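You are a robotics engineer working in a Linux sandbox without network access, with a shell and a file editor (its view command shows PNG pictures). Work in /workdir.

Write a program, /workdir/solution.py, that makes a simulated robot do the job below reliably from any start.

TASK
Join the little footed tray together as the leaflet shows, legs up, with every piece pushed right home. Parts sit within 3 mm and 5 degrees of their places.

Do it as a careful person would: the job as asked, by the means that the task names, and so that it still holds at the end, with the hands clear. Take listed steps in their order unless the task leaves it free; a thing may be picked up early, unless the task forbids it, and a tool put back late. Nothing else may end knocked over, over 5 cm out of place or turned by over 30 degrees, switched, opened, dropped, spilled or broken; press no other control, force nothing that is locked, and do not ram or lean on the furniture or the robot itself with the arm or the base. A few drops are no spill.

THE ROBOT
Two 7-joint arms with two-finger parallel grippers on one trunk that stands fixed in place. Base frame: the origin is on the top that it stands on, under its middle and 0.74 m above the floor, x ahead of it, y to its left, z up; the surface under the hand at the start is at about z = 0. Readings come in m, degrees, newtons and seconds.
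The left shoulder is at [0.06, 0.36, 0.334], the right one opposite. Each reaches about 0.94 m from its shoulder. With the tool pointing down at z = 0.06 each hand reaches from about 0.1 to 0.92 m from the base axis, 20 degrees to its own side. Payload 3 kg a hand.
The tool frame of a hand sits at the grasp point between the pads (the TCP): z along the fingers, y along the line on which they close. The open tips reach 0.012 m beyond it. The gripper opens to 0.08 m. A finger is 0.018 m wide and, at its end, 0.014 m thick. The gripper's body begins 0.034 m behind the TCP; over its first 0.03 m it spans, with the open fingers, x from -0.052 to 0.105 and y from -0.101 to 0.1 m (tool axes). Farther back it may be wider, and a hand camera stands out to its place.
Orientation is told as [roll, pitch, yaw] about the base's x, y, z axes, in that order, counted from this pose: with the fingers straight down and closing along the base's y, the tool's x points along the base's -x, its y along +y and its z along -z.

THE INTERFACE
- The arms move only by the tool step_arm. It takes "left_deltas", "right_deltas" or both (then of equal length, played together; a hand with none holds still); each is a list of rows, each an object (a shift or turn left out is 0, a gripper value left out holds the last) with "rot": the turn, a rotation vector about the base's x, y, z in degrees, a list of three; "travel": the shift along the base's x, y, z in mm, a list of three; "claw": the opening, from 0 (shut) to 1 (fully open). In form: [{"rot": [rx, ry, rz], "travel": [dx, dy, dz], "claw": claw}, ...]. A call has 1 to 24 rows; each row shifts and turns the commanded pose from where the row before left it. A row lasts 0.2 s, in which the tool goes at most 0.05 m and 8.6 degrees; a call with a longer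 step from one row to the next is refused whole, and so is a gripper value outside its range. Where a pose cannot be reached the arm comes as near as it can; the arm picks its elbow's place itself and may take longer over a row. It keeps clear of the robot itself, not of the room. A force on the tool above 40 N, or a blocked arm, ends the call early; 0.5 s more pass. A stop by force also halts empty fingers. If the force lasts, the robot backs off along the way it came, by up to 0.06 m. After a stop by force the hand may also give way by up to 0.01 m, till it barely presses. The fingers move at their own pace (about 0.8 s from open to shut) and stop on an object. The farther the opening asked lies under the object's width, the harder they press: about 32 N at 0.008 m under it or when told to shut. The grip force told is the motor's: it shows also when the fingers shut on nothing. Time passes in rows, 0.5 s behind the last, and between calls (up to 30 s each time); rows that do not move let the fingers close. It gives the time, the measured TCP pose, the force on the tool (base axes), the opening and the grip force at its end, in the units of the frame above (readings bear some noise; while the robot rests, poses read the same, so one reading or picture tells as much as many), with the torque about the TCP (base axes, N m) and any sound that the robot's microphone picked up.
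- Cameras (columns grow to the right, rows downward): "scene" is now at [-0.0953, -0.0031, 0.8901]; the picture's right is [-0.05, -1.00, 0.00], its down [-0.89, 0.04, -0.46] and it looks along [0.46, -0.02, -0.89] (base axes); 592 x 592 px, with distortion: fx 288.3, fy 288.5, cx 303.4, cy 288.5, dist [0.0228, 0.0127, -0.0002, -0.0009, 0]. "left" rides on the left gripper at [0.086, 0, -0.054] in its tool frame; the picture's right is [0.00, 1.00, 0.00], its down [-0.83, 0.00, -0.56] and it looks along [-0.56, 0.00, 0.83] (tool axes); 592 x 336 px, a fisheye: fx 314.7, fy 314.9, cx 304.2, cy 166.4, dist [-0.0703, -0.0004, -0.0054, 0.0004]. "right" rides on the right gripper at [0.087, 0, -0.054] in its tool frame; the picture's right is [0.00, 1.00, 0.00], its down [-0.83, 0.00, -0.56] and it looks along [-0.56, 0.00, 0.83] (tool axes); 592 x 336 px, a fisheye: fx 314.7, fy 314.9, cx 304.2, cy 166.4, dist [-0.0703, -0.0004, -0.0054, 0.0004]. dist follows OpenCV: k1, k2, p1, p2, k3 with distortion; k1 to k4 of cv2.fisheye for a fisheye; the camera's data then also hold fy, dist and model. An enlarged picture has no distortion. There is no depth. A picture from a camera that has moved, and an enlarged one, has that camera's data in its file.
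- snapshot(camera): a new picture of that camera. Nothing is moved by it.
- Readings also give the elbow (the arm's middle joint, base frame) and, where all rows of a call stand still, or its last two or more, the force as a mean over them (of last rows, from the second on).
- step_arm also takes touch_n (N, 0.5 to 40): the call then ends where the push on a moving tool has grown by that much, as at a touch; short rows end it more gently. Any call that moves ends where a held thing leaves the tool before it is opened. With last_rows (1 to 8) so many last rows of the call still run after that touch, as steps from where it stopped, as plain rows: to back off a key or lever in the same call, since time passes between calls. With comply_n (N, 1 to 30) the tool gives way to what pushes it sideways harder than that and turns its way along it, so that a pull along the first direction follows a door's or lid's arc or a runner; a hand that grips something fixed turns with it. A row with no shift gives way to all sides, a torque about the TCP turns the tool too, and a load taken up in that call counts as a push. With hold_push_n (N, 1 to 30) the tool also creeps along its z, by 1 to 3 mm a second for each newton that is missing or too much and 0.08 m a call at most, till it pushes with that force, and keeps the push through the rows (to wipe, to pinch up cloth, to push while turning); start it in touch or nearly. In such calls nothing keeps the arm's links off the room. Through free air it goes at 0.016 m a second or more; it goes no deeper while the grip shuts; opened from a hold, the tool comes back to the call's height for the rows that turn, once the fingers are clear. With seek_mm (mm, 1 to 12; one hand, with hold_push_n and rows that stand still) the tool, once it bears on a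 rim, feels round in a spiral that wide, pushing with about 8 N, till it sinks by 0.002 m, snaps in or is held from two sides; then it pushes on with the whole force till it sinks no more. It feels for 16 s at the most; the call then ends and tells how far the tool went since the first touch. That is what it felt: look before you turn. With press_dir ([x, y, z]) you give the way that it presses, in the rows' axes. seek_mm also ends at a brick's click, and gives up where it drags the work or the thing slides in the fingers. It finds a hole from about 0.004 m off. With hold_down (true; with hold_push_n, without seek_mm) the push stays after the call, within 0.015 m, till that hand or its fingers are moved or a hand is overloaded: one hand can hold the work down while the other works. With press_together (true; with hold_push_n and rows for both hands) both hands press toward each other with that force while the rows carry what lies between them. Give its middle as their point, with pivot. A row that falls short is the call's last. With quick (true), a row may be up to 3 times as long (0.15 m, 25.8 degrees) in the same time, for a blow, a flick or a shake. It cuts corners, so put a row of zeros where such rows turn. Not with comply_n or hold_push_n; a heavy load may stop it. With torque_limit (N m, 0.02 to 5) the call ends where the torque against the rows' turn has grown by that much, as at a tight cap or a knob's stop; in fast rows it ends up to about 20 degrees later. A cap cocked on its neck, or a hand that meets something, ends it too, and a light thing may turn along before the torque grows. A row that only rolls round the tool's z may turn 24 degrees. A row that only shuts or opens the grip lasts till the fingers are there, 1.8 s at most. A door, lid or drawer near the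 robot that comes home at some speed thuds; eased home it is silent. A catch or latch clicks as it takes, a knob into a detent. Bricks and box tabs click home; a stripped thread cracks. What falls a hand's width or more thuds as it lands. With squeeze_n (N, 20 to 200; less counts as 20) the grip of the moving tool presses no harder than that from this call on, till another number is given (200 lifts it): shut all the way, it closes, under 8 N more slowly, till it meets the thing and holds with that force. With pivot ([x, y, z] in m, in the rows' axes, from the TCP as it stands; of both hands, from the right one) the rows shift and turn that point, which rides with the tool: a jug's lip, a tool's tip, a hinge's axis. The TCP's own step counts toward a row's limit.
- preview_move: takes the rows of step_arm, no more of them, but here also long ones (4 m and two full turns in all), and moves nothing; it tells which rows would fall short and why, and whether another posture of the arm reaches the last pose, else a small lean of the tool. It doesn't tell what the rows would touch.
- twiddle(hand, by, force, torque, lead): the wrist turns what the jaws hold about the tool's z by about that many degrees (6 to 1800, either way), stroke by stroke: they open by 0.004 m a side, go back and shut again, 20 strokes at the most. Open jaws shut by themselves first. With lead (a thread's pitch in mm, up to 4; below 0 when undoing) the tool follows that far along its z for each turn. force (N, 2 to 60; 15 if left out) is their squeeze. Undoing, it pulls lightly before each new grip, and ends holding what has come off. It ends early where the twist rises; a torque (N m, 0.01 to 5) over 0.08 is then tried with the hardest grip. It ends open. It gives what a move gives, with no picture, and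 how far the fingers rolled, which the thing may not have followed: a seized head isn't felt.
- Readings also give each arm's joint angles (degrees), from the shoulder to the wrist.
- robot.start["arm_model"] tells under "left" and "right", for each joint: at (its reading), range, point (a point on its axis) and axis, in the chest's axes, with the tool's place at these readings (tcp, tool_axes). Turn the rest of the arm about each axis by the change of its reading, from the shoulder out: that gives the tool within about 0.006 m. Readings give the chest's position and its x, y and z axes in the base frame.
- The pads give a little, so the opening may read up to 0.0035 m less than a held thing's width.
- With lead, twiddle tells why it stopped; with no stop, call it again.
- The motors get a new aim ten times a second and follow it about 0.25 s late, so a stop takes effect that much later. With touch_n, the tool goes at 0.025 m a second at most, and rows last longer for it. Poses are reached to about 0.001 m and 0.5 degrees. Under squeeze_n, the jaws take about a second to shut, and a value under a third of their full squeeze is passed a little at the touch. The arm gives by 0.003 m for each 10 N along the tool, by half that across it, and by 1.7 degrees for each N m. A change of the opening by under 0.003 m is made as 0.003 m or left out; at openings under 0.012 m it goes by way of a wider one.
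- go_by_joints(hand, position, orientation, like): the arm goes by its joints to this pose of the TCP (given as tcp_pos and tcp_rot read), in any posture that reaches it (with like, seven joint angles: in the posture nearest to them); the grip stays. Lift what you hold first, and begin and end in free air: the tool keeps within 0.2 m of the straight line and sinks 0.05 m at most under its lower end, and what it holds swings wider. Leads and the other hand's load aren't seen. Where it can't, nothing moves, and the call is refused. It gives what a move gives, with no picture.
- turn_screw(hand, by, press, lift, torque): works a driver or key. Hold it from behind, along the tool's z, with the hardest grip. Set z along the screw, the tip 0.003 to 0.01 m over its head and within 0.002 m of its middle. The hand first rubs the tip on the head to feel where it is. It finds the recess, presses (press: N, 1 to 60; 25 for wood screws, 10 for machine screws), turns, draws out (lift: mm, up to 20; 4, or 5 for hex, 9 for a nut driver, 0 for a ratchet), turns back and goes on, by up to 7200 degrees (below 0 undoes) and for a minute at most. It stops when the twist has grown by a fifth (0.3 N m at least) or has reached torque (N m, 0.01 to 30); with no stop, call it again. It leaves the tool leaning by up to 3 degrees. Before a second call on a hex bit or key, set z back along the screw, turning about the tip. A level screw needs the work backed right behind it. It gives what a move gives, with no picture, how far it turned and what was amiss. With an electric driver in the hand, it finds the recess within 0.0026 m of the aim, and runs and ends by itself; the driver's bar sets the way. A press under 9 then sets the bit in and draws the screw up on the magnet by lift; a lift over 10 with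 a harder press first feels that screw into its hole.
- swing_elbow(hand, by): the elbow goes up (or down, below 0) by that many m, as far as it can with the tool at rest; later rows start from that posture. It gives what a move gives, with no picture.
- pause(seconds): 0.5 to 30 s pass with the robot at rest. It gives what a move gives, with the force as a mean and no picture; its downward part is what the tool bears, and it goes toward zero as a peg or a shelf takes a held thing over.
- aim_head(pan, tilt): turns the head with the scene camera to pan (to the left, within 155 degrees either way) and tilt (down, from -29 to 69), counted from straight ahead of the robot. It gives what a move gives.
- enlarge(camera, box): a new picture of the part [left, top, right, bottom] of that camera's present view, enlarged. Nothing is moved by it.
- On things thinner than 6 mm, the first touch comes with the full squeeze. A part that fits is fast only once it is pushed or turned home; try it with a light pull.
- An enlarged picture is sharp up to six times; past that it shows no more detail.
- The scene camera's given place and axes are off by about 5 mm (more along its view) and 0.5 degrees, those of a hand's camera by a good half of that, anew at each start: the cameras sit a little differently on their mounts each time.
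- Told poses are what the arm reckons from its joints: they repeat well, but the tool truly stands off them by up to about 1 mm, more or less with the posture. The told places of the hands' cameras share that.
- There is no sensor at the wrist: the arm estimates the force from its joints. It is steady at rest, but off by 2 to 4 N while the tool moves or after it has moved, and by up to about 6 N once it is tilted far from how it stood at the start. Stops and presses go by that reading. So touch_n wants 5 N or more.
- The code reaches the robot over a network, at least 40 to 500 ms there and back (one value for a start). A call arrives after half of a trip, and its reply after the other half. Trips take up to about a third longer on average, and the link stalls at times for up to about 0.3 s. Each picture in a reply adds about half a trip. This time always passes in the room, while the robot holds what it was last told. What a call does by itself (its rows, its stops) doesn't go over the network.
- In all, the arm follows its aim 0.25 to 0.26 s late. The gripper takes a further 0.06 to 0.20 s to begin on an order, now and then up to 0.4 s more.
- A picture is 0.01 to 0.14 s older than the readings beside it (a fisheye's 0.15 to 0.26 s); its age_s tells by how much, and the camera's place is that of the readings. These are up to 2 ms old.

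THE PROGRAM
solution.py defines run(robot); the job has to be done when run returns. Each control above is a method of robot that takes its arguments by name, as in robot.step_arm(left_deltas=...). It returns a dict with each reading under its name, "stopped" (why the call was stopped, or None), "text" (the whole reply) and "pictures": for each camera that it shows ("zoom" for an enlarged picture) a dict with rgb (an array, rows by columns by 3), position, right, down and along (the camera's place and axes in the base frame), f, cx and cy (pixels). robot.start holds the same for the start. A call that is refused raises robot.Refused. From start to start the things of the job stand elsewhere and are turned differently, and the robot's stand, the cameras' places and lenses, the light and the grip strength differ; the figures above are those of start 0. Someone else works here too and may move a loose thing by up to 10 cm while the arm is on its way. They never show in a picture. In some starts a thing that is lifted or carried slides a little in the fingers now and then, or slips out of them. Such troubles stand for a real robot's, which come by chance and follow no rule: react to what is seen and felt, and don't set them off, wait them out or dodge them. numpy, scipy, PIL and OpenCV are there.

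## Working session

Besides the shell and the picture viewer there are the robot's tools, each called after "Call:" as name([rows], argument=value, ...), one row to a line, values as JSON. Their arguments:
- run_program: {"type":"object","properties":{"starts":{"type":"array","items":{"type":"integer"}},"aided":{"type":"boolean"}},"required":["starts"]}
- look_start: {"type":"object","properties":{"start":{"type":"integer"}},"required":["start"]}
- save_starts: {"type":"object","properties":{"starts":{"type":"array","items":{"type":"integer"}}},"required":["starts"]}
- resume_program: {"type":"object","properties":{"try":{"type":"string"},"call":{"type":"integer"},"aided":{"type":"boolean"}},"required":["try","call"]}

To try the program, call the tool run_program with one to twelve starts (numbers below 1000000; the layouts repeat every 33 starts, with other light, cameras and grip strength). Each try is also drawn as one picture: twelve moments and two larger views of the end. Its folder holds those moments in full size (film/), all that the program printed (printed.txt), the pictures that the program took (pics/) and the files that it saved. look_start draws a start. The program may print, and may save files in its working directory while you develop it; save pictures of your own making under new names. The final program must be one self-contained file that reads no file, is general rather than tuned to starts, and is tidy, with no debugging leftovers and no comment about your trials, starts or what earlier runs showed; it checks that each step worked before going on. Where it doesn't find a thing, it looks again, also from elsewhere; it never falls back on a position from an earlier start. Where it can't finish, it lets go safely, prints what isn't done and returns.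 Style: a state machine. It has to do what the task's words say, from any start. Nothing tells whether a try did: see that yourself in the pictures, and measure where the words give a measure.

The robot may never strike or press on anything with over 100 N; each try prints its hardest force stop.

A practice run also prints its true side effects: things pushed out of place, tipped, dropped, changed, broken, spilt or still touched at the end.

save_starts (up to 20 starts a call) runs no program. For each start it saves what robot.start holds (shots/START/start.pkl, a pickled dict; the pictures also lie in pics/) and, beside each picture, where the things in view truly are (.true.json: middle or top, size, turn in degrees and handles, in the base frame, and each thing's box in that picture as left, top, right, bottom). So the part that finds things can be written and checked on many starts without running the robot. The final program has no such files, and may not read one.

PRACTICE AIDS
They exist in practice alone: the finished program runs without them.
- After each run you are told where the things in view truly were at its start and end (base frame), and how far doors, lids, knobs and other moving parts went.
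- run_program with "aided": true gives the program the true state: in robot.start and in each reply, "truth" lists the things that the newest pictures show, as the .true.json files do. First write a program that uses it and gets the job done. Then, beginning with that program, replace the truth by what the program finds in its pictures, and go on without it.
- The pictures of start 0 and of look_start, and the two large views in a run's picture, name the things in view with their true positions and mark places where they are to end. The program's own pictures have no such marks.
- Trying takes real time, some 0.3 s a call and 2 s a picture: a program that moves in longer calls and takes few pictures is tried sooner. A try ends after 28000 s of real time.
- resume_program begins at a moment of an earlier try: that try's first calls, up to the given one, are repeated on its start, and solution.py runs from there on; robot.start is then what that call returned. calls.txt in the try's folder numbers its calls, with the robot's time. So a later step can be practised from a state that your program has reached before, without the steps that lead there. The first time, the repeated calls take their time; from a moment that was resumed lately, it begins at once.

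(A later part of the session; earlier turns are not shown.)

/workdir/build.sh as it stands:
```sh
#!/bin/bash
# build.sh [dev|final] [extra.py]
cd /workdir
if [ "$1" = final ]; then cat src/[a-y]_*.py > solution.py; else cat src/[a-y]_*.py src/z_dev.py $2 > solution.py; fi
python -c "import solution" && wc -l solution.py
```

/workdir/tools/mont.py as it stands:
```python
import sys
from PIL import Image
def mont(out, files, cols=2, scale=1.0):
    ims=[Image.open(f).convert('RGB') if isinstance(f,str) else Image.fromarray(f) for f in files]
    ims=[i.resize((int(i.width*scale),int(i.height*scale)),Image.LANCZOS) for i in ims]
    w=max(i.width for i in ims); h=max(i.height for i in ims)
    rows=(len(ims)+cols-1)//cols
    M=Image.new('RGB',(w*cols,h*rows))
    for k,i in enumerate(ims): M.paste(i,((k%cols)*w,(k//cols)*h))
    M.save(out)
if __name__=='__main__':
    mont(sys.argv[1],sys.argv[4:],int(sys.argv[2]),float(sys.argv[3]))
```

View /workdir/view/a.png

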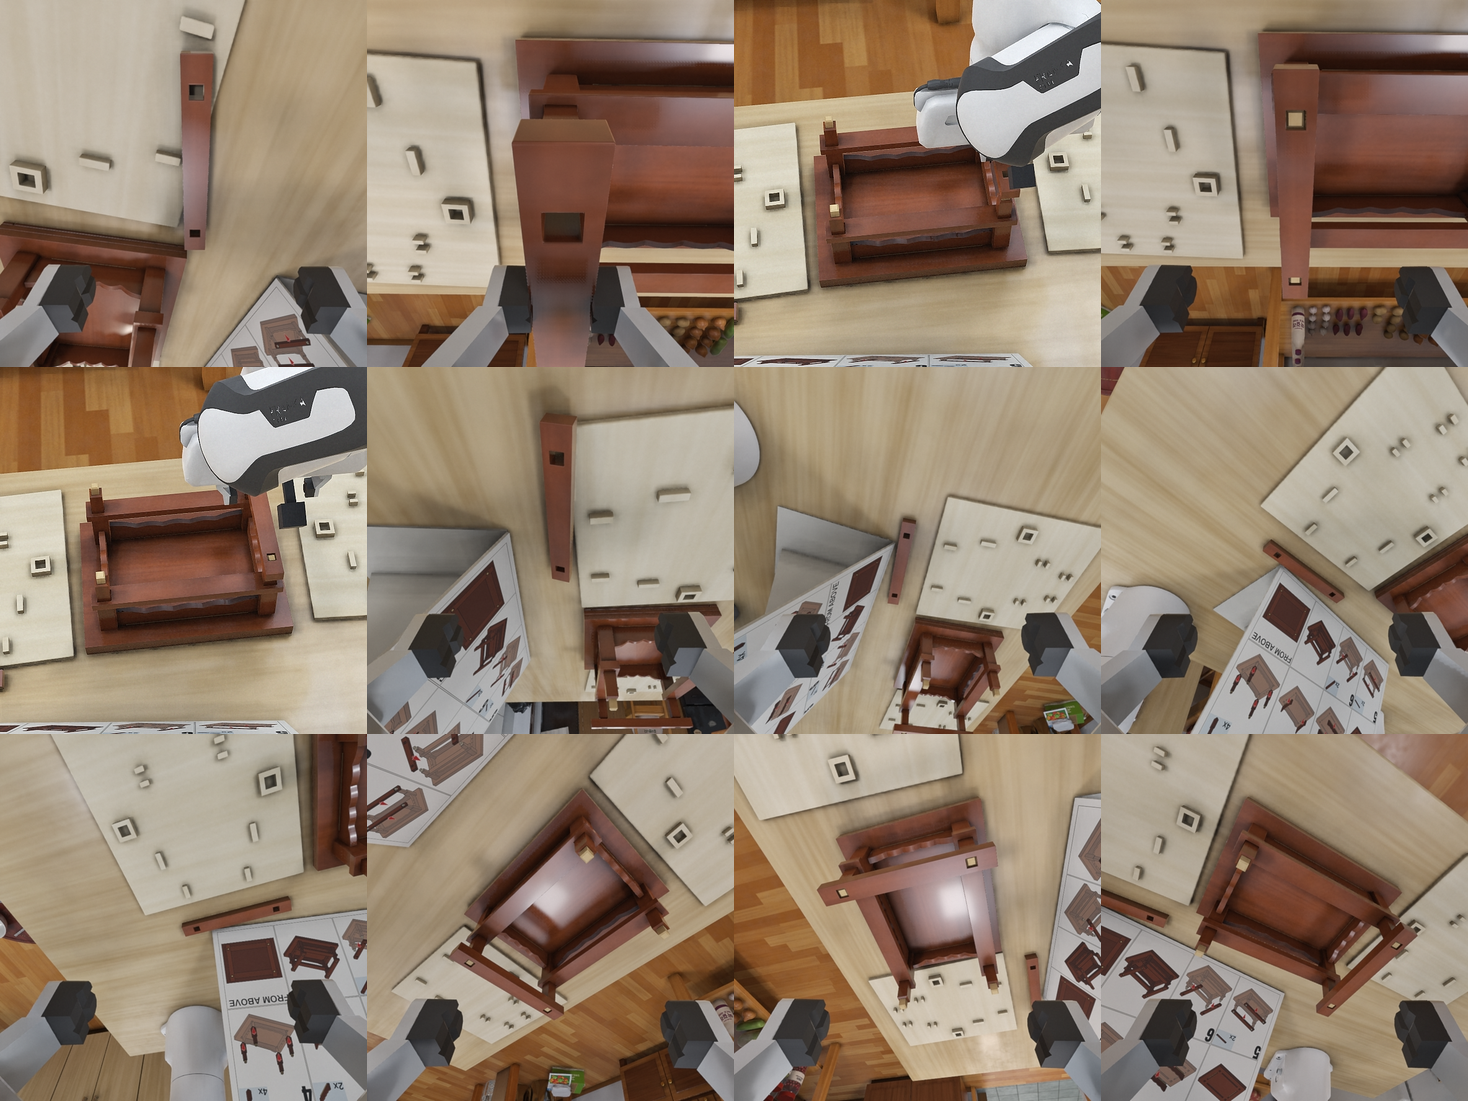

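```bash
cd /workdir && P=runs/031_start105/pics; python tools/mont.py view/a.png 4 0.62 $(for n in 601 605 609 632 644 646 665 675 684 787 792 793; do echo $P/${n}_zoom.png; done); for n in 632 644 646 665 792; do cat $P/${n}_zoom.json; echo; done; ls $P/*.png | sed 's/.*\///' | awk -F_ '$1>=793' | tr '\n' ' '
```

```text
{"position": [0.3609, 0.3925, 0.2363], "right": [-0.9993, -0.0364, -0.0155], "down": [-0.033, 0.9823, -0.1844], "along": [0.0219, -0.1837, -0.9827], "f": 406.6, "cx": 315.5, "cy": 291.9, "age_s": 0.245}
{"position": [0.4797, 0.0139, 0.2106], "right": [1.0, -0.0019, 0.0032], "down": [-0.0028, 0.1991, 0.98], "along": [-0.0024, -0.98, 0.1991], "f": 406.6, "cx": 315.5, "cy": 291.9, "age_s": 0.229}
{"position": [0.4797, -0.211, 0.3274], "right": [1.0, 0.0007, -0.0021], "down": [-0.0006, -0.8343, -0.5514], "along": [-0.0021, 0.5513, -0.8343], "f": 406.6, "cx": 315.5, "cy": 291.9, "age_s": 0.236}
{"position": [-0.0867, -0.0087, 0.8994], "right": [-0.1175, -0.9931, 0.0], "down": [-0.8159, 0.0965, -0.57], "along": [0.5661, -0.067, -0.8216], "f": 1063.2, "cx": 317.5, "cy": 290.9, "age_s": 0.025}
{"position": [0.4297, 0.0419, 0.2157], "right": [-0.003, 1.0, 0.0037], "down": [0.8285, 0.0004, 0.5599], "along": [0.5599, 0.0047, -0.8285], "f": 406.6, "cx": 315.5, "cy": 291.9, "age_s": 0.24}
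1003_zoom.png 1010_zoom.png 1014_zoom.png 1018_zoom.png 1026_zoom.png 1030_zoom.png 1034_zoom.png 1038_zoom.png 1042_zoom.png 1046_zoom.png 1053_zoom.png 1057_zoom.png 1061_zoom.png 1066_zoom.png 1070_zoom.png 1074_zoom.png 1082_zoom.png 1091_zoom.png 1095_zoom.png 1099_zoom.png 1104_zoom.png 1108_zoom.png 1112_zoom.png 1116_zoom.png 1121_zoom.png 1125_zoom.png 1129_zoom.png 1138_zoom.png 1156_zoom.png 1160_zoom.png 1164_zoom.png 1172_zoom.png 1176_zoom.png 1180_zoom.png 1185_zoom.png 1190_zoom.png 1194_zoom.png 1198_zoom.png 1202_zoom.png 1203_zoom.png 1204_zoom.png 1205_zoom.png 1206_zoom.png 1210_zoom.png 1214_zoom.png 1218_zoom.png 1222_zoom.png 1223_zoom.png 1224_zoom.png 1228_zoom.png 1233_zoom.png 1237_zoom.png 1241_zoom.png 1245_zoom.png 1250_zoom.png 1254_zoom.png 1258_zoom.png 1263_zoom.png 1267_zoom.png 1271_zoom.png 1280_zoom.png 1284_zoom.png 1288_zoom.png 1296_zoom.png 1300_zoom.png 1304_zoom.png 1311_zoom.png 1315_zoom.png 1319_zoom.png 1327_zoom.png 1331_zoom.png 1335_zoom.png 1339_zoom.png 1343_zoom.png 1347_zoom.png 1354_zoom.png 1358_zoom.png 1362_zoom.png 1366_zoom.png 1370_zoom.png 1374_zoom.png 1382_zoom.png 1386_zoom.png 1390_zoom.png 1394_zoom.png 1398_zoom.png 1402_zoom.png 793_zoom.png 801_zoom.png 810_zoom.png 823_zoom.png 827_zoom.png 831_zoom.png 840_zoom.png 844_zoom.png 848_zoom.png 852_zoom.png 853_zoom.png 854_zoom.png 859_zoom.png 863_zoom.png 867_zoom.png 877_zoom.png 881_zoom.png 885_zoom.png 889_zoom.png 894_zoom.png 898_zoom.png 903_zoom.png 907_zoom.png 908_zoom.png 909_zoom.png 910_zoom.png 911_zoom.png 915_zoom.png 919_zoom.png 923_zoom.png 928_zoom.png 929_zoom.png 934_zoom.png 938_zoom.png 942_zoom.png 950_zoom.png 954_zoom.png 958_zoom.png 967_zoom.png 971_zoom.png 975_zoom.png 979_zoom.png 983_zoom.png 987_zoom.png 995_zoom.png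 999_zoom.png 
```

View /workdir/view/a.png

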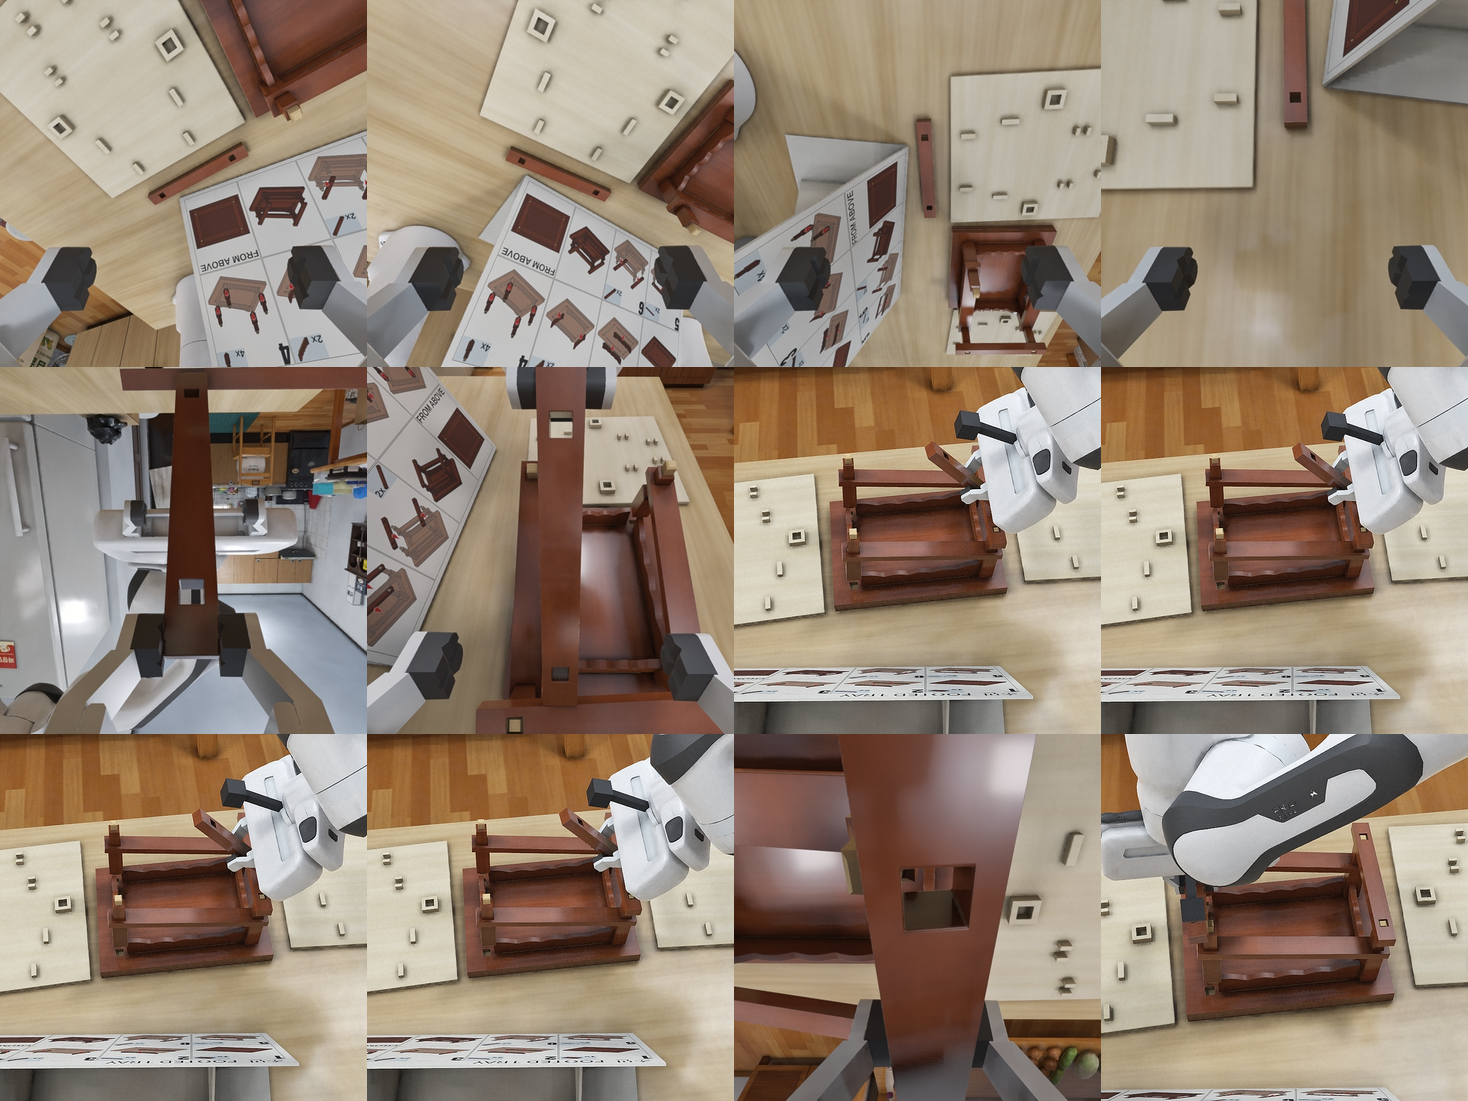

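```bash
cd /workdir && cat /tmp/x.py; ./build.sh dev /tmp/x.py; cat tools/dv.py; cat tools/sh.py
```

```text
_MAX=10
2139 solution.py
# offline helpers: load the program's pieces and draw fits
import glob,pickle,sys,json,time
sys.path.insert(0,'/workdir/tools')
from mont import mont
exec(compile(''.join(open(f).read() for f in sorted(glob.glob('/workdir/src/[a-y]_*.py'))),'main','exec'))
np.set_printoptions(precision=2,suppress=True,linewidth=160)
def draw(view,things,scenery=(),scale=1):
    im=np.clip(view.image[...,:3],0,255).astype(np.uint8).copy()
    if scale!=1: im=cv2.resize(im,None,fx=scale,fy=scale,interpolation=cv2.INTER_CUBIC)
    for e in visible_edges([view],list(things),list(scenery)):
        e.scan(3); m=e.likelihoods(np.zeros(len(e.points)),1.1).max(1)
        for u,k in zip(e.pixels,m):
            u=(u+.5)*scale-.5
            cv2.circle(im,(int(u[0]*16),int(u[1]*16)),16,(0,255,0) if k>.4 else (255,255,0) if k>.15 else (0,120,255),-1,cv2.LINE_AA,4)
    return im
def desc(T):
    return '%s rpy %s'%(T[:3,3].round(1),Rotation.from_matrix(T[:3,:3]).as_euler('xyz',degrees=True).round(2))
def ld(f): return pickle.load(open(f,'rb'))
def pic(f): return list(ld(f)['pictures'].values())[0]
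def tool_of(s,h): return pose(np.array(s[h+'_tcp_pos'])*1000,Rotation.from_euler('xyz',s[h+'_tcp_rot'],degrees=True).as_matrix())@TOOL_DOWN
KINDS={k.name:k for k in LEAFLET_ORDER}
class FakeRobot:
    class Refused(Exception): pass
    def __init__(s,start): s.start=start if "pictures" in start else dict(start,pictures=ld("/workdir/shots/0/start.pkl")["pictures"])
_logs={}
def log_of(run):
    f=(glob.glob('/workdir/runs/%s/log.pkl'%run) or glob.glob('/workdir/runs/%s*/log.pkl'%run))[0]
    if f not in _logs: _logs[f]=ld(f)
    return _logs[f]
def bench_of(world):
    b=Bench()
    for name,T,place,lost,loaded in world:
        if name=='panel': b.panel=Thing(name,PANEL,T.copy())
        elif name=='leaflet': b.leaflet=Thing(name,LEAFLET,T.copy())
        elif name=='board': b.boards.append(Thing(name,LOADED_BOARD if loaded else BOARD,T.copy()))
        else:
            p=Piece(KINDS[name],T.copy()); p.place=place; p.lost=lost; b.pieces.append(p)
    return b
def restore(run,i,wi=None,A=None):
    """Assembler and view as they were at picture i (world and mounts as at picture wi)"""
    L=log_of(run); e=L['pics'][i]; w=L['pics'][i if wi is None else wi]
    if A is None:
        A=Assembler(FakeRobot(L['start'])); A.bench=bench_of(w['world'])
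        for m,x in zip([a.mount_error for a in A.rig.arms]+[A.rig.scene_error],w['mounts']): m[:]=x
    for a,(T,gap,el,held,grip) in zip(A.rig.arms,e['arms']):
        a.pose=a.aim=T; a.gap=gap; a.elbow=el; a.held=A.bench.pieces[held] if grip is not None and held is not None else None; a.grip=grip
    A.rig.picture=lambda *a:e["picture"]; A.rig.call=lambda *a,**k:None
    v=A.rig.scene_view() if e['camera']=='scene' else A.rig.hand_view(A.rig.arms[e["camera"]=="right"])
    return A,v
def show(run,ids,after=0,cols=2,scale=1,out='/workdir/view/a.png',dots=True):
    ims=[]
    for i in ids:
        A,v=restore(run,i,min(i+after,len(log_of(run)['pics'])-1)); ims.append(draw(v,A.bench.things() if dots and A.bench.things() else [TABLE],scale=scale))
    mont(out,ims,cols,1)
exec(open('/workdir/tools/dv.py').read())
# sh.py run after cols scale ids...   (after<0: no dots)
show(sys.argv[1],[int(x) for x in sys.argv[5:]],max(int(sys.argv[2]),0),int(sys.argv[3]),float(sys.argv[4]),dots=int(sys.argv[2])>=0)
```

Call:
run_program(starts=[106], aided=true)

```text
start 106: the program ran to its end; ended at 864 s after 474 calls; force stops 0; side effects: none; picture: runs/032_start106/film.png
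truly, at the start (base frame, m): footed tray panel middle [0.533, -0.083, 0.01], turned 93.0 degrees; square leg middle [0.556, -0.296, 0.07], turned 90.0 degrees; square leg middle [0.566, 0.135, 0.07], turned 93.0 degrees; square leg middle [0.556, -0.496, 0.07], turned 90.0 degrees; square leg middle [0.557, 0.335, 0.07], turned 93.0 degrees; long apron middle [0.609, -0.396, 0.028], turned 90.0 degrees; short apron middle [0.666, -0.396, 0.028], turned 90.0 degrees; long stretcher middle [0.499, -0.395, 0.022], turned 90.0 degrees; foot runner middle [0.438, -0.395, 0.023], turned 90.0 degrees; long apron middle [0.614, 0.237, 0.028], turned 93.0 degrees; short apron middle [0.671, 0.24, 0.028], turned 93.0 degrees; long stretcher middle [0.505, 0.232, 0.022], turned 93.0 degrees; foot runner middle [0.444, 0.23, 0.023], turned 93.0 degrees; second footed tray board middle [0.559, 0.235, 0.009], turned 93.0 degrees; first footed tray board middle [0.554, -0.396, 0.009], turned 90.0 degrees
truly, at the end (base frame, m): footed tray panel middle [0.534, -0.083, 0.01], turned 93.0 degrees; square leg middle [0.609, -0.183, 0.072], turned 93.0 degrees; square leg middle [0.599, 0.023, 0.072], turned 93.0 degrees; square leg middle [0.469, -0.189, 0.072], turned 93.0 degrees; square leg middle [0.459, 0.017, 0.072], turned 93.0 degrees; long apron middle [0.464, -0.086, 0.032], turned 93.0 degrees; short apron middle [0.529, 0.02, 0.032], turned 3.0 degrees; long stretcher middle [0.464, -0.086, 0.081], turned 93.0 degrees; foot runner middle [0.539, -0.186, 0.127], turned 2.0 degrees; long apron middle [0.604, -0.08, 0.032], turned 93.0 degrees; short apron middle [0.539, -0.186, 0.032], turned -177.0 degrees; long stretcher middle [0.604, -0.08, 0.081], turned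 93.0 degrees; foot runner middle [0.529, 0.02, 0.127], turned 3.0 degrees
The tray is joined.
```

```bash
cd /workdir && ls runs | tail -3 && wc -l runs/031_start106/calls.txt && awk 'NR>=150 && NR<=300' runs/031_start106/calls.txt | tr '\n' ';' ; echo; ls runs/031_start106/pics/*.png | sed 's/.*\///' | tr '\n' ' '; cat tools/mkresume.py
```

```text
031_start109
031_start123
032_start106
515 runs/031_start106/calls.txt
150 293.8 s step_arm;151 295.0 s pause;152 295.2 s enlarge;153 302.6 s preview_move;154 305.4 s step_arm;155 306.6 s pause;156 306.8 s enlarge;157 307.1 s preview_move;158 311.5 s step_arm;159 312.7 s pause;160 312.9 s enlarge;161 313.3 s preview_move;162 318.0 s step_arm;163 319.2 s pause;164 319.4 s enlarge;165 322.9 s preview_move;166 328.5 s step_arm;167 331.8 s step_arm;168 332.1 s preview_move;169 337.2 s step_arm;170 338.4 s pause;171 338.6 s enlarge;172 340.2 s step_arm;173 345.9 s step_arm;174 347.4 s step_arm;175 348.9 s step_arm;176 349.2 s preview_move;177 354.2 s step_arm;178 355.4 s pause;179 355.6 s enlarge;180 356.1 s enlarge;181 357.8 s step_arm;182 362.4 s step_arm;183 364.2 s step_arm;184 365.1 s step_arm;185 366.9 s step_arm;186 367.9 s step_arm;187 368.2 s preview_move;188 370.3 s step_arm;189 371.5 s pause;190 371.8 s enlarge;191 372.2 s enlarge;192 373.9 s step_arm;193 378.6 s step_arm;194 380.4 s step_arm;195 381.3 s step_arm;196 383.0 s step_arm;197 384.1 s step_arm;198 384.3 s preview_move;199 386.4 s step_arm;200 387.7 s pause;201 387.9 s enlarge;202 388.4 s enlarge;203 390.0 s step_arm;204 394.8 s step_arm;205 396.5 s step_arm;206 397.5 s step_arm;207 399.9 s step_arm;208 401.4 s step_arm;209 402.5 s step_arm;210 403.9 s step_arm;211 406.0 s step_arm;212 407.5 s step_arm;213 408.8 s pause;214 409.0 s enlarge;215 409.5 s enlarge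;216 410.5 s preview_move;217 416.1 s step_arm;218 417.5 s step_arm;219 419.3 s go_by_joints;220 419.6 s preview_move;221 424.9 s step_arm;222 426.1 s pause;223 426.4 s enlarge;224 427.9 s step_arm;225 434.0 s step_arm;226 435.6 s step_arm;227 437.1 s step_arm;228 437.4 s preview_move;229 442.8 s step_arm;230 443.0 s preview_move;231 448.6 s step_arm;232 451.2 s step_arm;233 452.4 s pause;234 452.6 s enlarge;235 454.0 s pause;236 454.2 s enlarge;237 455.9 s step_arm;238 459.0 s step_arm;239 460.5 s step_arm;240 461.9 s step_arm;241 464.0 s step_arm;242 465.3 s step_arm;243 465.6 s preview_move;244 470.7 s step_arm;245 470.9 s preview_move;246 471.4 s preview_move;247 471.6 s preview_move;248 471.8 s preview_move;249 472.1 s preview_move;250 472.3 s preview_move;251 472.5 s preview_move;252 472.7 s preview_move;253 473.0 s preview_move;254 474.7 s pause;255 475.6 s step_arm;256 476.9 s step_arm;257 477.1 s enlarge;258 477.7 s preview_move;259 478.1 s preview_move;260 478.3 s preview_move;261 478.5 s preview_move;262 478.8 s preview_move;263 479.0 s preview_move;264 479.2 s preview_move;265 479.5 s preview_move;266 479.7 s preview_move;267 481.4 s pause;268 482.3 s step_arm;269 483.6 s step_arm;270 483.9 s enlarge;271 484.4 s preview_move;272 484.8 s preview_move;273 485.1 s preview_move;274 485.3 s preview_move;275 485.6 s preview_move;276 485.8 s preview_move;277 486.0 s preview_move;278 486.2 s preview_move;279 486.5 s preview_move;280 488.2 s pause;281 489.2 s step_arm;282 490.5 s step_arm;283 490.7 s enlarge;284 491.2 s preview_move;285 491.7 s preview_move;286 491.9 s preview_move;287 492.2 s preview_move;288 492.4 s preview_move;289 492.6 s preview_move;290 492.9 s preview_move;291 493.1 s preview_move;292 493.3 s preview_move;293 495.0 s pause;294 496.0 s step_arm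;295 497.3 s step_arm;296 497.5 s enlarge;297 498.1 s preview_move;298 498.5 s preview_move;299 498.7 s preview_move;300 498.9 s preview_move;
000_left.png 000_right.png 000_scene.png 004_scene.png 005_zoom.png 006_zoom.png 007_zoom.png 009_zoom.png 010_scene.png 011_zoom.png 016_zoom.png 021_zoom.png 026_zoom.png 037_zoom.png 042_zoom.png 047_zoom.png 058_zoom.png 068_zoom.png 069_zoom.png 083_zoom.png 084_zoom.png 095_zoom.png 099_zoom.png 104_zoom.png 113_zoom.png 122_zoom.png 123_zoom.png 137_zoom.png 138_zoom.png 142_zoom.png 147_zoom.png 151_zoom.png 160_zoom.png 173_zoom.png 178_zoom.png 182_zoom.png 187_zoom.png 191_zoom.png 195_zoom.png 203_zoom.png 212_zoom.png 213_zoom.png 224_zoom.png 225_zoom.png 236_zoom.png 237_zoom.png 250_zoom.png 251_zoom.png 260_zoom.png 272_zoom.png 274_zoom.png 296_zoom.png 309_zoom.png 322_zoom.png 336_zoom.png 349_zoom.png 362_zoom.png 375_zoom.png 389_zoom.png 402_zoom.png 415_zoom.png 428_zoom.png 441_zoom.png 455_zoom.png 468_zoom.png 481_zoom.png 494_zoom.png 508_zoom.png 521_zoom.png 534_zoom.png # mkresume.py run pic [state] : builds solution.py that goes on from the first call after that picture's state began
exec(open('/workdir/tools/dv.py').read())
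import base64,os,re
run,i=sys.argv[1],int(sys.argv[2]); state=sys.argv[3] if len(sys.argv)>3 else 'search'
L=log_of(run); e=L['pics'][i]
start=dict(L['start']); start['pictures']={k:dict(v,rgb=v['rgb'].shape) for k,v in start['pictures'].items()}; start.pop('truth',None)
blob=base64.b64encode(pickle.dumps(dict(start=start,world=e['world'],mounts=e['mounts'],arms=e['arms']))).decode()
open('/tmp/res.py','w').write('''
_MAX=%s
import base64
_S=pickle.loads(base64.b64decode(%r))
for v in _S['start']['pictures'].values(): v['rgb']=np.zeros(v['rgb'],np.uint8)
_run=run
def run(robot):
    robot.start=_S['start']; _run(robot)
def _setup(A):
    b=A.bench; K={k.name:k for k in LEAFLET_ORDER}
    for name,T,place,lost,loaded in _S['world']:
        if name=='panel': b.panel=Thing(name,PANEL,T.copy())
        elif name=='leaflet': b.leaflet=Thing(name,LEAFLET,T.copy())
        elif name=='board': b.boards.append(Thing(name,BOARD,T.copy()))
        else:
            p=Piece(K[name],T.copy()); p.place=place; p.lost=lost; b.pieces.append(p)
    for m,x in zip([a.mount_error for a in A.rig.arms]+[A.rig.scene_error],_S['mounts']): m[:]=x
    A.rig.call('pause',seconds=0.5)
    for a in A.rig.arms: a.aim=a.pose
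    A.focus=(b.lost() or [b.panel])[0].middle; A.survey=A.%s
'''%(os.environ.get('MAX',12),blob,state))
os.system('/workdir/build.sh dev /tmp/res.py')
n=-1
for l in open('/workdir/runs/%s/calls.txt'%run):
    if 'enlarge' in l or 'snapshot' in l:
        n+=1
        if n==i: print(l[:100]); break
```

```bash
cd /workdir && cat > /tmp/diag.py <<'EOF'
def run(robot):
    np.set_printoptions(precision=1, suppress=True, linewidth=200)
    print(robot.start['text'])
    r = robot.snapshot(camera='scene')
    for t in r.get('truth', []): print({k: t[k] for k in t if k in ('name', 'middle', 'turn')})
    robot.snapshot(camera='left'); robot.snapshot(camera='right')
    for side in ('left', 'right'):
        for row in ({'travel': [0, 0, 20]}, {'travel': [0, 0, -20]}, {'travel': [20, 0, 0]}, {'travel': [-20, 0, 0]}, {'travel': [0, 20, 0]}, {'travel': [0, -20, 0]},
                    {'rot': [10, 0, 0]}, {'rot': [-10, 0, 0]}, {'rot': [0, 10, 0]}, {'rot': [0, -10, 0]}, {'rot': [0, 0, 10]}, {'rot': [0, 0, -10]}):
            print(side, row, robot.preview_move(**{side + '_deltas': [row] * 4})['text'][:300].replace('\n', ' | '))
EOF
./build.sh dev /tmp/diag.py
```

```text
2148 solution.py
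```

Call:
resume_program(try="031_start106", call=244, aided=true)

```text
start 106: the program ran to its end; ended at 477 s after 27 calls; force stops 0; side effects: sb short0 is still touched; picture: runs/033_start106/film.png
truly, at the start (base frame, m): footed tray panel middle [0.533, -0.083, 0.01], turned 93.0 degrees; square leg middle [0.556, -0.296, 0.07], turned 90.0 degrees; square leg middle [0.566, 0.135, 0.07], turned 93.0 degrees; square leg middle [0.556, -0.496, 0.07], turned 90.0 degrees; square leg middle [0.557, 0.335, 0.07], turned 93.0 degrees; long apron middle [0.609, -0.396, 0.028], turned 90.0 degrees; short apron middle [0.666, -0.396, 0.028], turned 90.0 degrees; long stretcher middle [0.499, -0.395, 0.022], turned 90.0 degrees; foot runner middle [0.438, -0.395, 0.023], turned 90.0 degrees; long apron middle [0.614, 0.237, 0.028], turned 93.0 degrees; short apron middle [0.671, 0.24, 0.028], turned 93.0 degrees; long stretcher middle [0.505, 0.232, 0.022], turned 93.0 degrees; foot runner middle [0.444, 0.23, 0.023], turned 93.0 degrees; second footed tray board middle [0.559, 0.235, 0.009], turned 93.0 degrees; first footed tray board middle [0.554, -0.396, 0.009], turned 90.0 degrees
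truly, at the end (base frame, m): footed tray panel middle [0.533, -0.083, 0.01], turned 93.0 degrees; square leg middle [0.556, -0.296, 0.07], turned 90.0 degrees; square leg middle [0.556, -0.496, 0.07], turned 90.0 degrees; square leg middle [0.557, 0.335, 0.07], turned 93.0 degrees; long apron middle [0.463, -0.087, 0.032], turned 93.0 degrees; short apron middle [0.398, -0.089, 0.228], turned 55.0 degrees; long stretcher middle [0.499, -0.395, 0.022], turned 90.0 degrees; foot runner middle [0.438, -0.395, 0.023], turned 90.0 degrees; long apron middle [0.603, -0.079, 0.032], turned 93.0 degrees; short apron middle [0.528, 0.02, 0.032], turned -177.0 degrees; long stretcher middle [0.505, 0.232, 0.022], turned 93.0 degrees; foot runner middle [0.444, 0.23, 0.023], turned 93.0 degrees; footed tray leaflet middle [0.209, 0.053, 0.133], turned 81.0 degrees; second footed tray board middle [0.559, 0.235, 0.009], turned 93.0 degrees; first footed tray board middle [0.554, -0.396, 0.009], turned 90.0 degrees
quare leg'}
{'name': 'square leg'}
{'name': 'square leg'}
{'name': 'long apron'}
{'name': 'short apron'}
{'name': 'long stretcher'}
{'name': 'foot runner'}
{'name': 'long apron'}
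{'name': 'short apron'}
{'name': 'long stretcher'}
{'name': 'foot runner'}
{'name': 'footed tray leaflet'}
{'name': 'second footed tray board'}
{'name': 'first footed tray board'}
left {'travel': [0, 0, 20]} every row is in reach
left {'travel': [0, 0, -20]} left hand would fall short: row 1, 2, 3, 4 (row 1: joint 1, 6 at its end (1 is at the shoulder); short by 0.01 m and 0.0 degrees; another posture of the arm reaches the last pose)
left {'travel': [20, 0, 0]} every row is in reach
left {'travel': [-20, 0, 0]} every row is in reach
left {'travel': [0, 20, 0]} every row is in reach
left {'travel': [0, -20, 0]} left hand would fall short: row 1, 2, 3, 4 (row 1: joint 1, 6 at its end (1 is at the shoulder); short by 0.011 m and 0.0 degrees; another posture of the arm reaches the last pose)
left {'rot': [10, 0, 0]} left hand would fall short: row 1, 2, 3, 4 (row 1: joint 1, 6 at its end (1 is at the shoulder); short by 0.001 m and 5.0 degrees; another posture of the arm reaches the last pose)
left {'rot': [-10, 0, 0]} left hand would fall short: row 1, 2, 3, 4 (row 1: joint 1, 6 at its end (1 is at the shoulder); short by 0.001 m and 5.0 degrees; another posture of the arm reaches the last pose)
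left {'rot': [0, 10, 0]} every row is in reach
left {'rot': [0, -10, 0]} left hand would fall short: row 1, 2, 3, 4 (row 1: joint 1, 6 at its end (1 is at the shoulder); short by 0.003 m and 7.0 degrees; another posture of the arm reaches the last pose)
left {'rot': [0, 0, 10]} left hand would fall short: row 1, 2, 3, 4 (row 1: joint 1, 6 at its end (1 is at the shoulder); short by 0.002 m and 7.0 degrees; another posture of the arm reaches the last pose)
left {'rot': [0, 0, -10]} every row is in reach
right {'travel': [0, 0, 20]} every row is in reach
right {'travel': [0, 0, -20]} every row is in reach
right {'travel': [20, 0, 0]} every row is in reach
right {'travel': [-20, 0, 0]} every row is in reach
right {'travel': [0, 20, 0]} every row is in reach
right {'travel': [0, -20, 0]} every row is in reach
right {'rot': [10, 0, 0]} every row is in reach
right {'rot': [-10, 0, 0]} every row is in reach
right {'rot': [0, 10, 0]} every row is in reach
right {'rot': [0, -10, 0]} every row is in reach
right {'rot': [0, 0, 10]} every row is in reach
right {'rot': [0, 0, -10]} every row is in reach
```

```bash
cd /workdir && head -24 runs/033_start106/printed.txt | cut -c1-260; ls runs/033_start106/pics; python tools/mont.py view/a.png 2 1.0 runs/033_start106/pics/*scene.png runs/031_start106/pics/272_zoom.png runs/031_start106/pics/274_zoom.png
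```

```text
clock: 470.7
left_tcp_pos: [0.4089, -0.0674, 0.2305]
left_tcp_rot: [46.3, -12.4, -135.3]
left_force: [-0.3, 2.9, -0.1]
left_mean force: [-0.31, 2.91, -0.03]
left_torque: [-0.29, 0.03, 0.29]
left_finger_gap: 0.0081
left_grip_force: 26.6
left_joint angles: [163.6, -24.2, -104.8, 148.3, 34.1, -29.3, -121.0]
left_elbow: [0.225, 0.3259, 0.6139]
right_tcp_pos: [0.2872, -0.7245, 0.42]
right_tcp_rot: [-0.2, 0.3, -57.8]
right_force: [0.8, -0.4, 1.6]
right_mean force: [0.34, -0.62, 1.72]
right_torque: [0.18, 0.06, 0.18]
right_finger_gap: 0.0801
right_grip_force: 0.0
right_joint angles: [-62.5, -23.3, 3.9, 129.7, 1.4, 73.9, -1.5]
right_elbow: [0.0422, -0.3129, 0.657]
right joints allow a turn about the tool's z of: [130.0, -220.0]
chest position: [0.0, -0.0, 0.3341]
chest axes: [[1.0, 0.0, 0.0], [0.0, 1.0, 0.0], [0.0, 0.0, 1.0]]
head pan, tilt: [-3.0, 56.3]
{'name': 'footed tray panel'}
285_scene.json
285_scene.png
286_left.json
286_left.png
287_right.json
287_right.png
```

View /workdir/view/a.png

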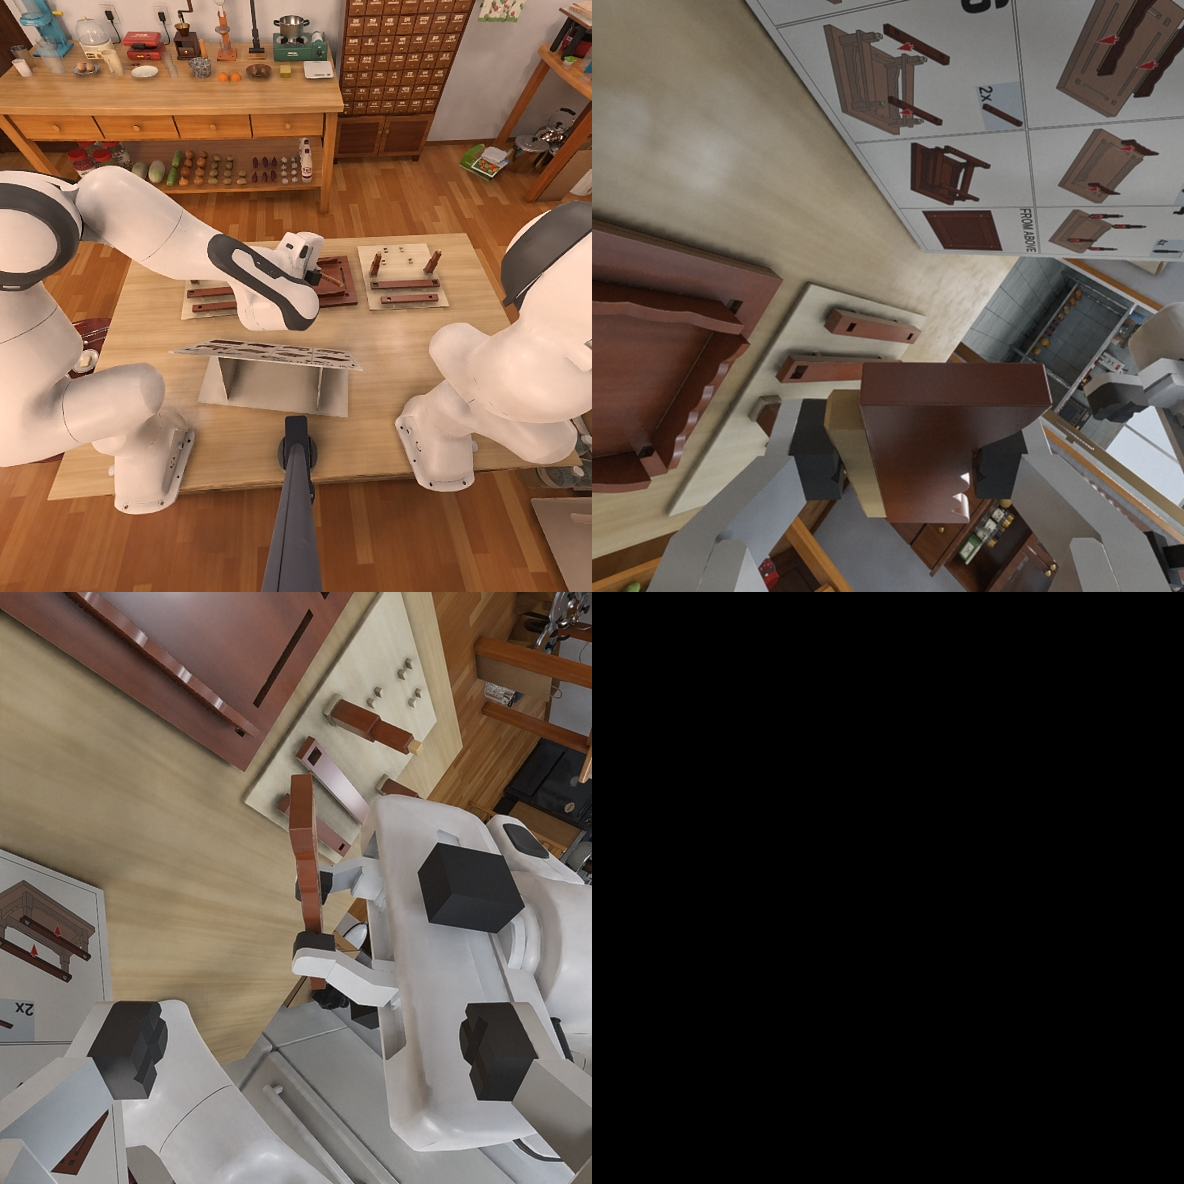

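```bash
cd /workdir && cat > /tmp/diag.py <<'EOF'
def run(robot):
    robot.snapshot(camera='scene'); robot.snapshot(camera='left'); robot.snapshot(camera='right')
    print('\n'.join(l for l in robot.start['text'].split('\n') if not l.startswith(('chest', 'head'))))
EOF
./build.sh dev /tmp/diag.py; python - <<'EOF'
import pickle
s=pickle.load(open('/workdir/shots/0/start.pkl','rb'))
import pprint; pprint.pprint(s['arm_model']['left'],width=200)
EOF
```

```text
2141 solution.py
{'at': [17.11, 6.04, 5.47, 120.26, -0.69, 53.73, 22.96],
 'axis': [[0.0, 0.0, -1.0], [0.2942, 0.9557, 0.0], [-0.1005, 0.0309, -0.9945], [0.3835, 0.9235, -0.01], [-0.7423, 0.3147, 0.5915], [0.3901, 0.9208, -0.0003], [0.0001, 0.0003, 1.0]],
 'point': [[0.06, 0.36, 0.0], [0.06, 0.36, 0.0], [0.0918, 0.3502, 0.3143], [0.1675, 0.3187, 0.3056], [0.4979, 0.1797, 0.145], [0.4979, 0.1797, 0.145], [0.5789, 0.1454, 0.038]],
 'range': [[-164.0, 164.0], [-99.0, 99.0], [-164.0, 164.0], [6.0, 174.0], [-164.0, 164.0], [-33.0, 179.0], [-209.0, 119.0]],
 'slides': [False, False, False, False, False, False, False],
 'tcp': [0.5789, 0.1453, -0.062],
 'tool_axes': [[-1.0, 0.0001, 0.0001], [0.0001, 1.0, -0.0003], [-0.0001, -0.0003, -1.0]]}
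```

Call:
resume_program(try="031_start105", call=601, aided=true)

```text
start 105: the program ran to its end; ended at 1082 s after 3 calls; force stops 0; side effects: sb runner1 is still touched; picture: runs/034_start105/film.png
truly, at the start (base frame, m): footed tray panel middle [0.52, -0.06, 0.01], turned 90.0 degrees; square leg middle [0.577, -0.27, 0.07], turned 87.0 degrees; square leg middle [0.558, 0.131, 0.07], turned 92.0 degrees; square leg middle [0.567, -0.47, 0.07], turned 87.0 degrees; square leg middle [0.55, 0.331, 0.07], turned 92.0 degrees; long apron middle [0.625, -0.373, 0.028], turned 87.0 degrees; short apron middle [0.682, -0.376, 0.028], turned 87.0 degrees; long stretcher middle [0.515, -0.367, 0.022], turned 87.0 degrees; foot runner middle [0.431, -0.306, 0.015], turned -79.0 degrees; long apron middle [0.607, 0.233, 0.028], turned 92.0 degrees; short apron middle [0.664, 0.235, 0.028], turned 92.0 degrees; long stretcher middle [0.497, 0.229, 0.022], turned 92.0 degrees; foot runner middle [0.396, 0.274, 0.012], turned -93.0 degrees; second footed tray board middle [0.552, 0.231, 0.009], turned 92.0 degrees; first footed tray board middle [0.57, -0.37, 0.009], turned 87.0 degrees; footed tray leaflet middle [0.223, 0.057, 0.133], turned 84.0 degrees
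truly, at the end (base frame, m): footed tray panel middle [0.52, -0.06, 0.01], turned 90.0 degrees; square leg middle [0.59, -0.184, 0.073], turned 90.0 degrees; square leg middle [0.589, 0.021, 0.105], turned 90.0 degrees; square leg middle [0.45, -0.187, 0.072], turned -90.0 degrees; square leg middle [0.449, 0.019, 0.105], turned 90.0 degrees; long apron middle [0.59, -0.06, 0.032], turned 90.0 degrees; short apron middle [0.52, -0.163, 0.032], turned 0.0 degrees; long stretcher middle [0.589, -0.087, 0.107], turned 90.0 degrees; foot runner middle [0.52, -0.207, 0.123], turned -177.0 degrees; long apron middle [0.45, -0.061, 0.032], turned 90.0 degrees; short apron middle [0.52, 0.043, 0.032], turned -180.0 degrees; long stretcher middle [0.449, -0.093, 0.112], turned 90.0 degrees; foot runner middle [0.48, -0.136, 0.203], turned -90.0 degrees; first footed tray board middle [0.57, -0.37, 0.009], turned 87.0 degrees; footed tray leaflet middle [0.223, 0.057, 0.133], turned 84.0 degrees; second footed tray board middle [0.552, 0.231, 0.009], turned 92.0 degrees
clock: 1081.5
left_tcp_pos: [0.2877, 0.7246, 0.4201]
left_tcp_rot: [0.2, 0.0, 57.8]
left_force: [-0.2, -1.2, 0.3]
left_torque: [0.1, -0.04, 0.14]
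left_finger_gap: 0.0796
left_grip_force: 0.0
left_joint angles: [-58.6, -23.4, 0.5, 129.9, 0.1, 73.5, -0.3]
left_elbow: [0.0349, 0.3168, 0.657]
right_tcp_pos: [0.4799, -0.1336, 0.2063]
right_tcp_rot: [1.1, 50.3, -90.4]
right_force: [-1.9, -1.0, -1.3]
right_torque: [0.35, -0.11, -0.21]
right_finger_gap: 0.022
right_grip_force: 36.3
right_joint angles: [-14.9, -0.7, 31.9, 145.4, 77.5, 48.7, 45.9]
right_elbow: [0.1352, -0.3351, 0.6511]
```

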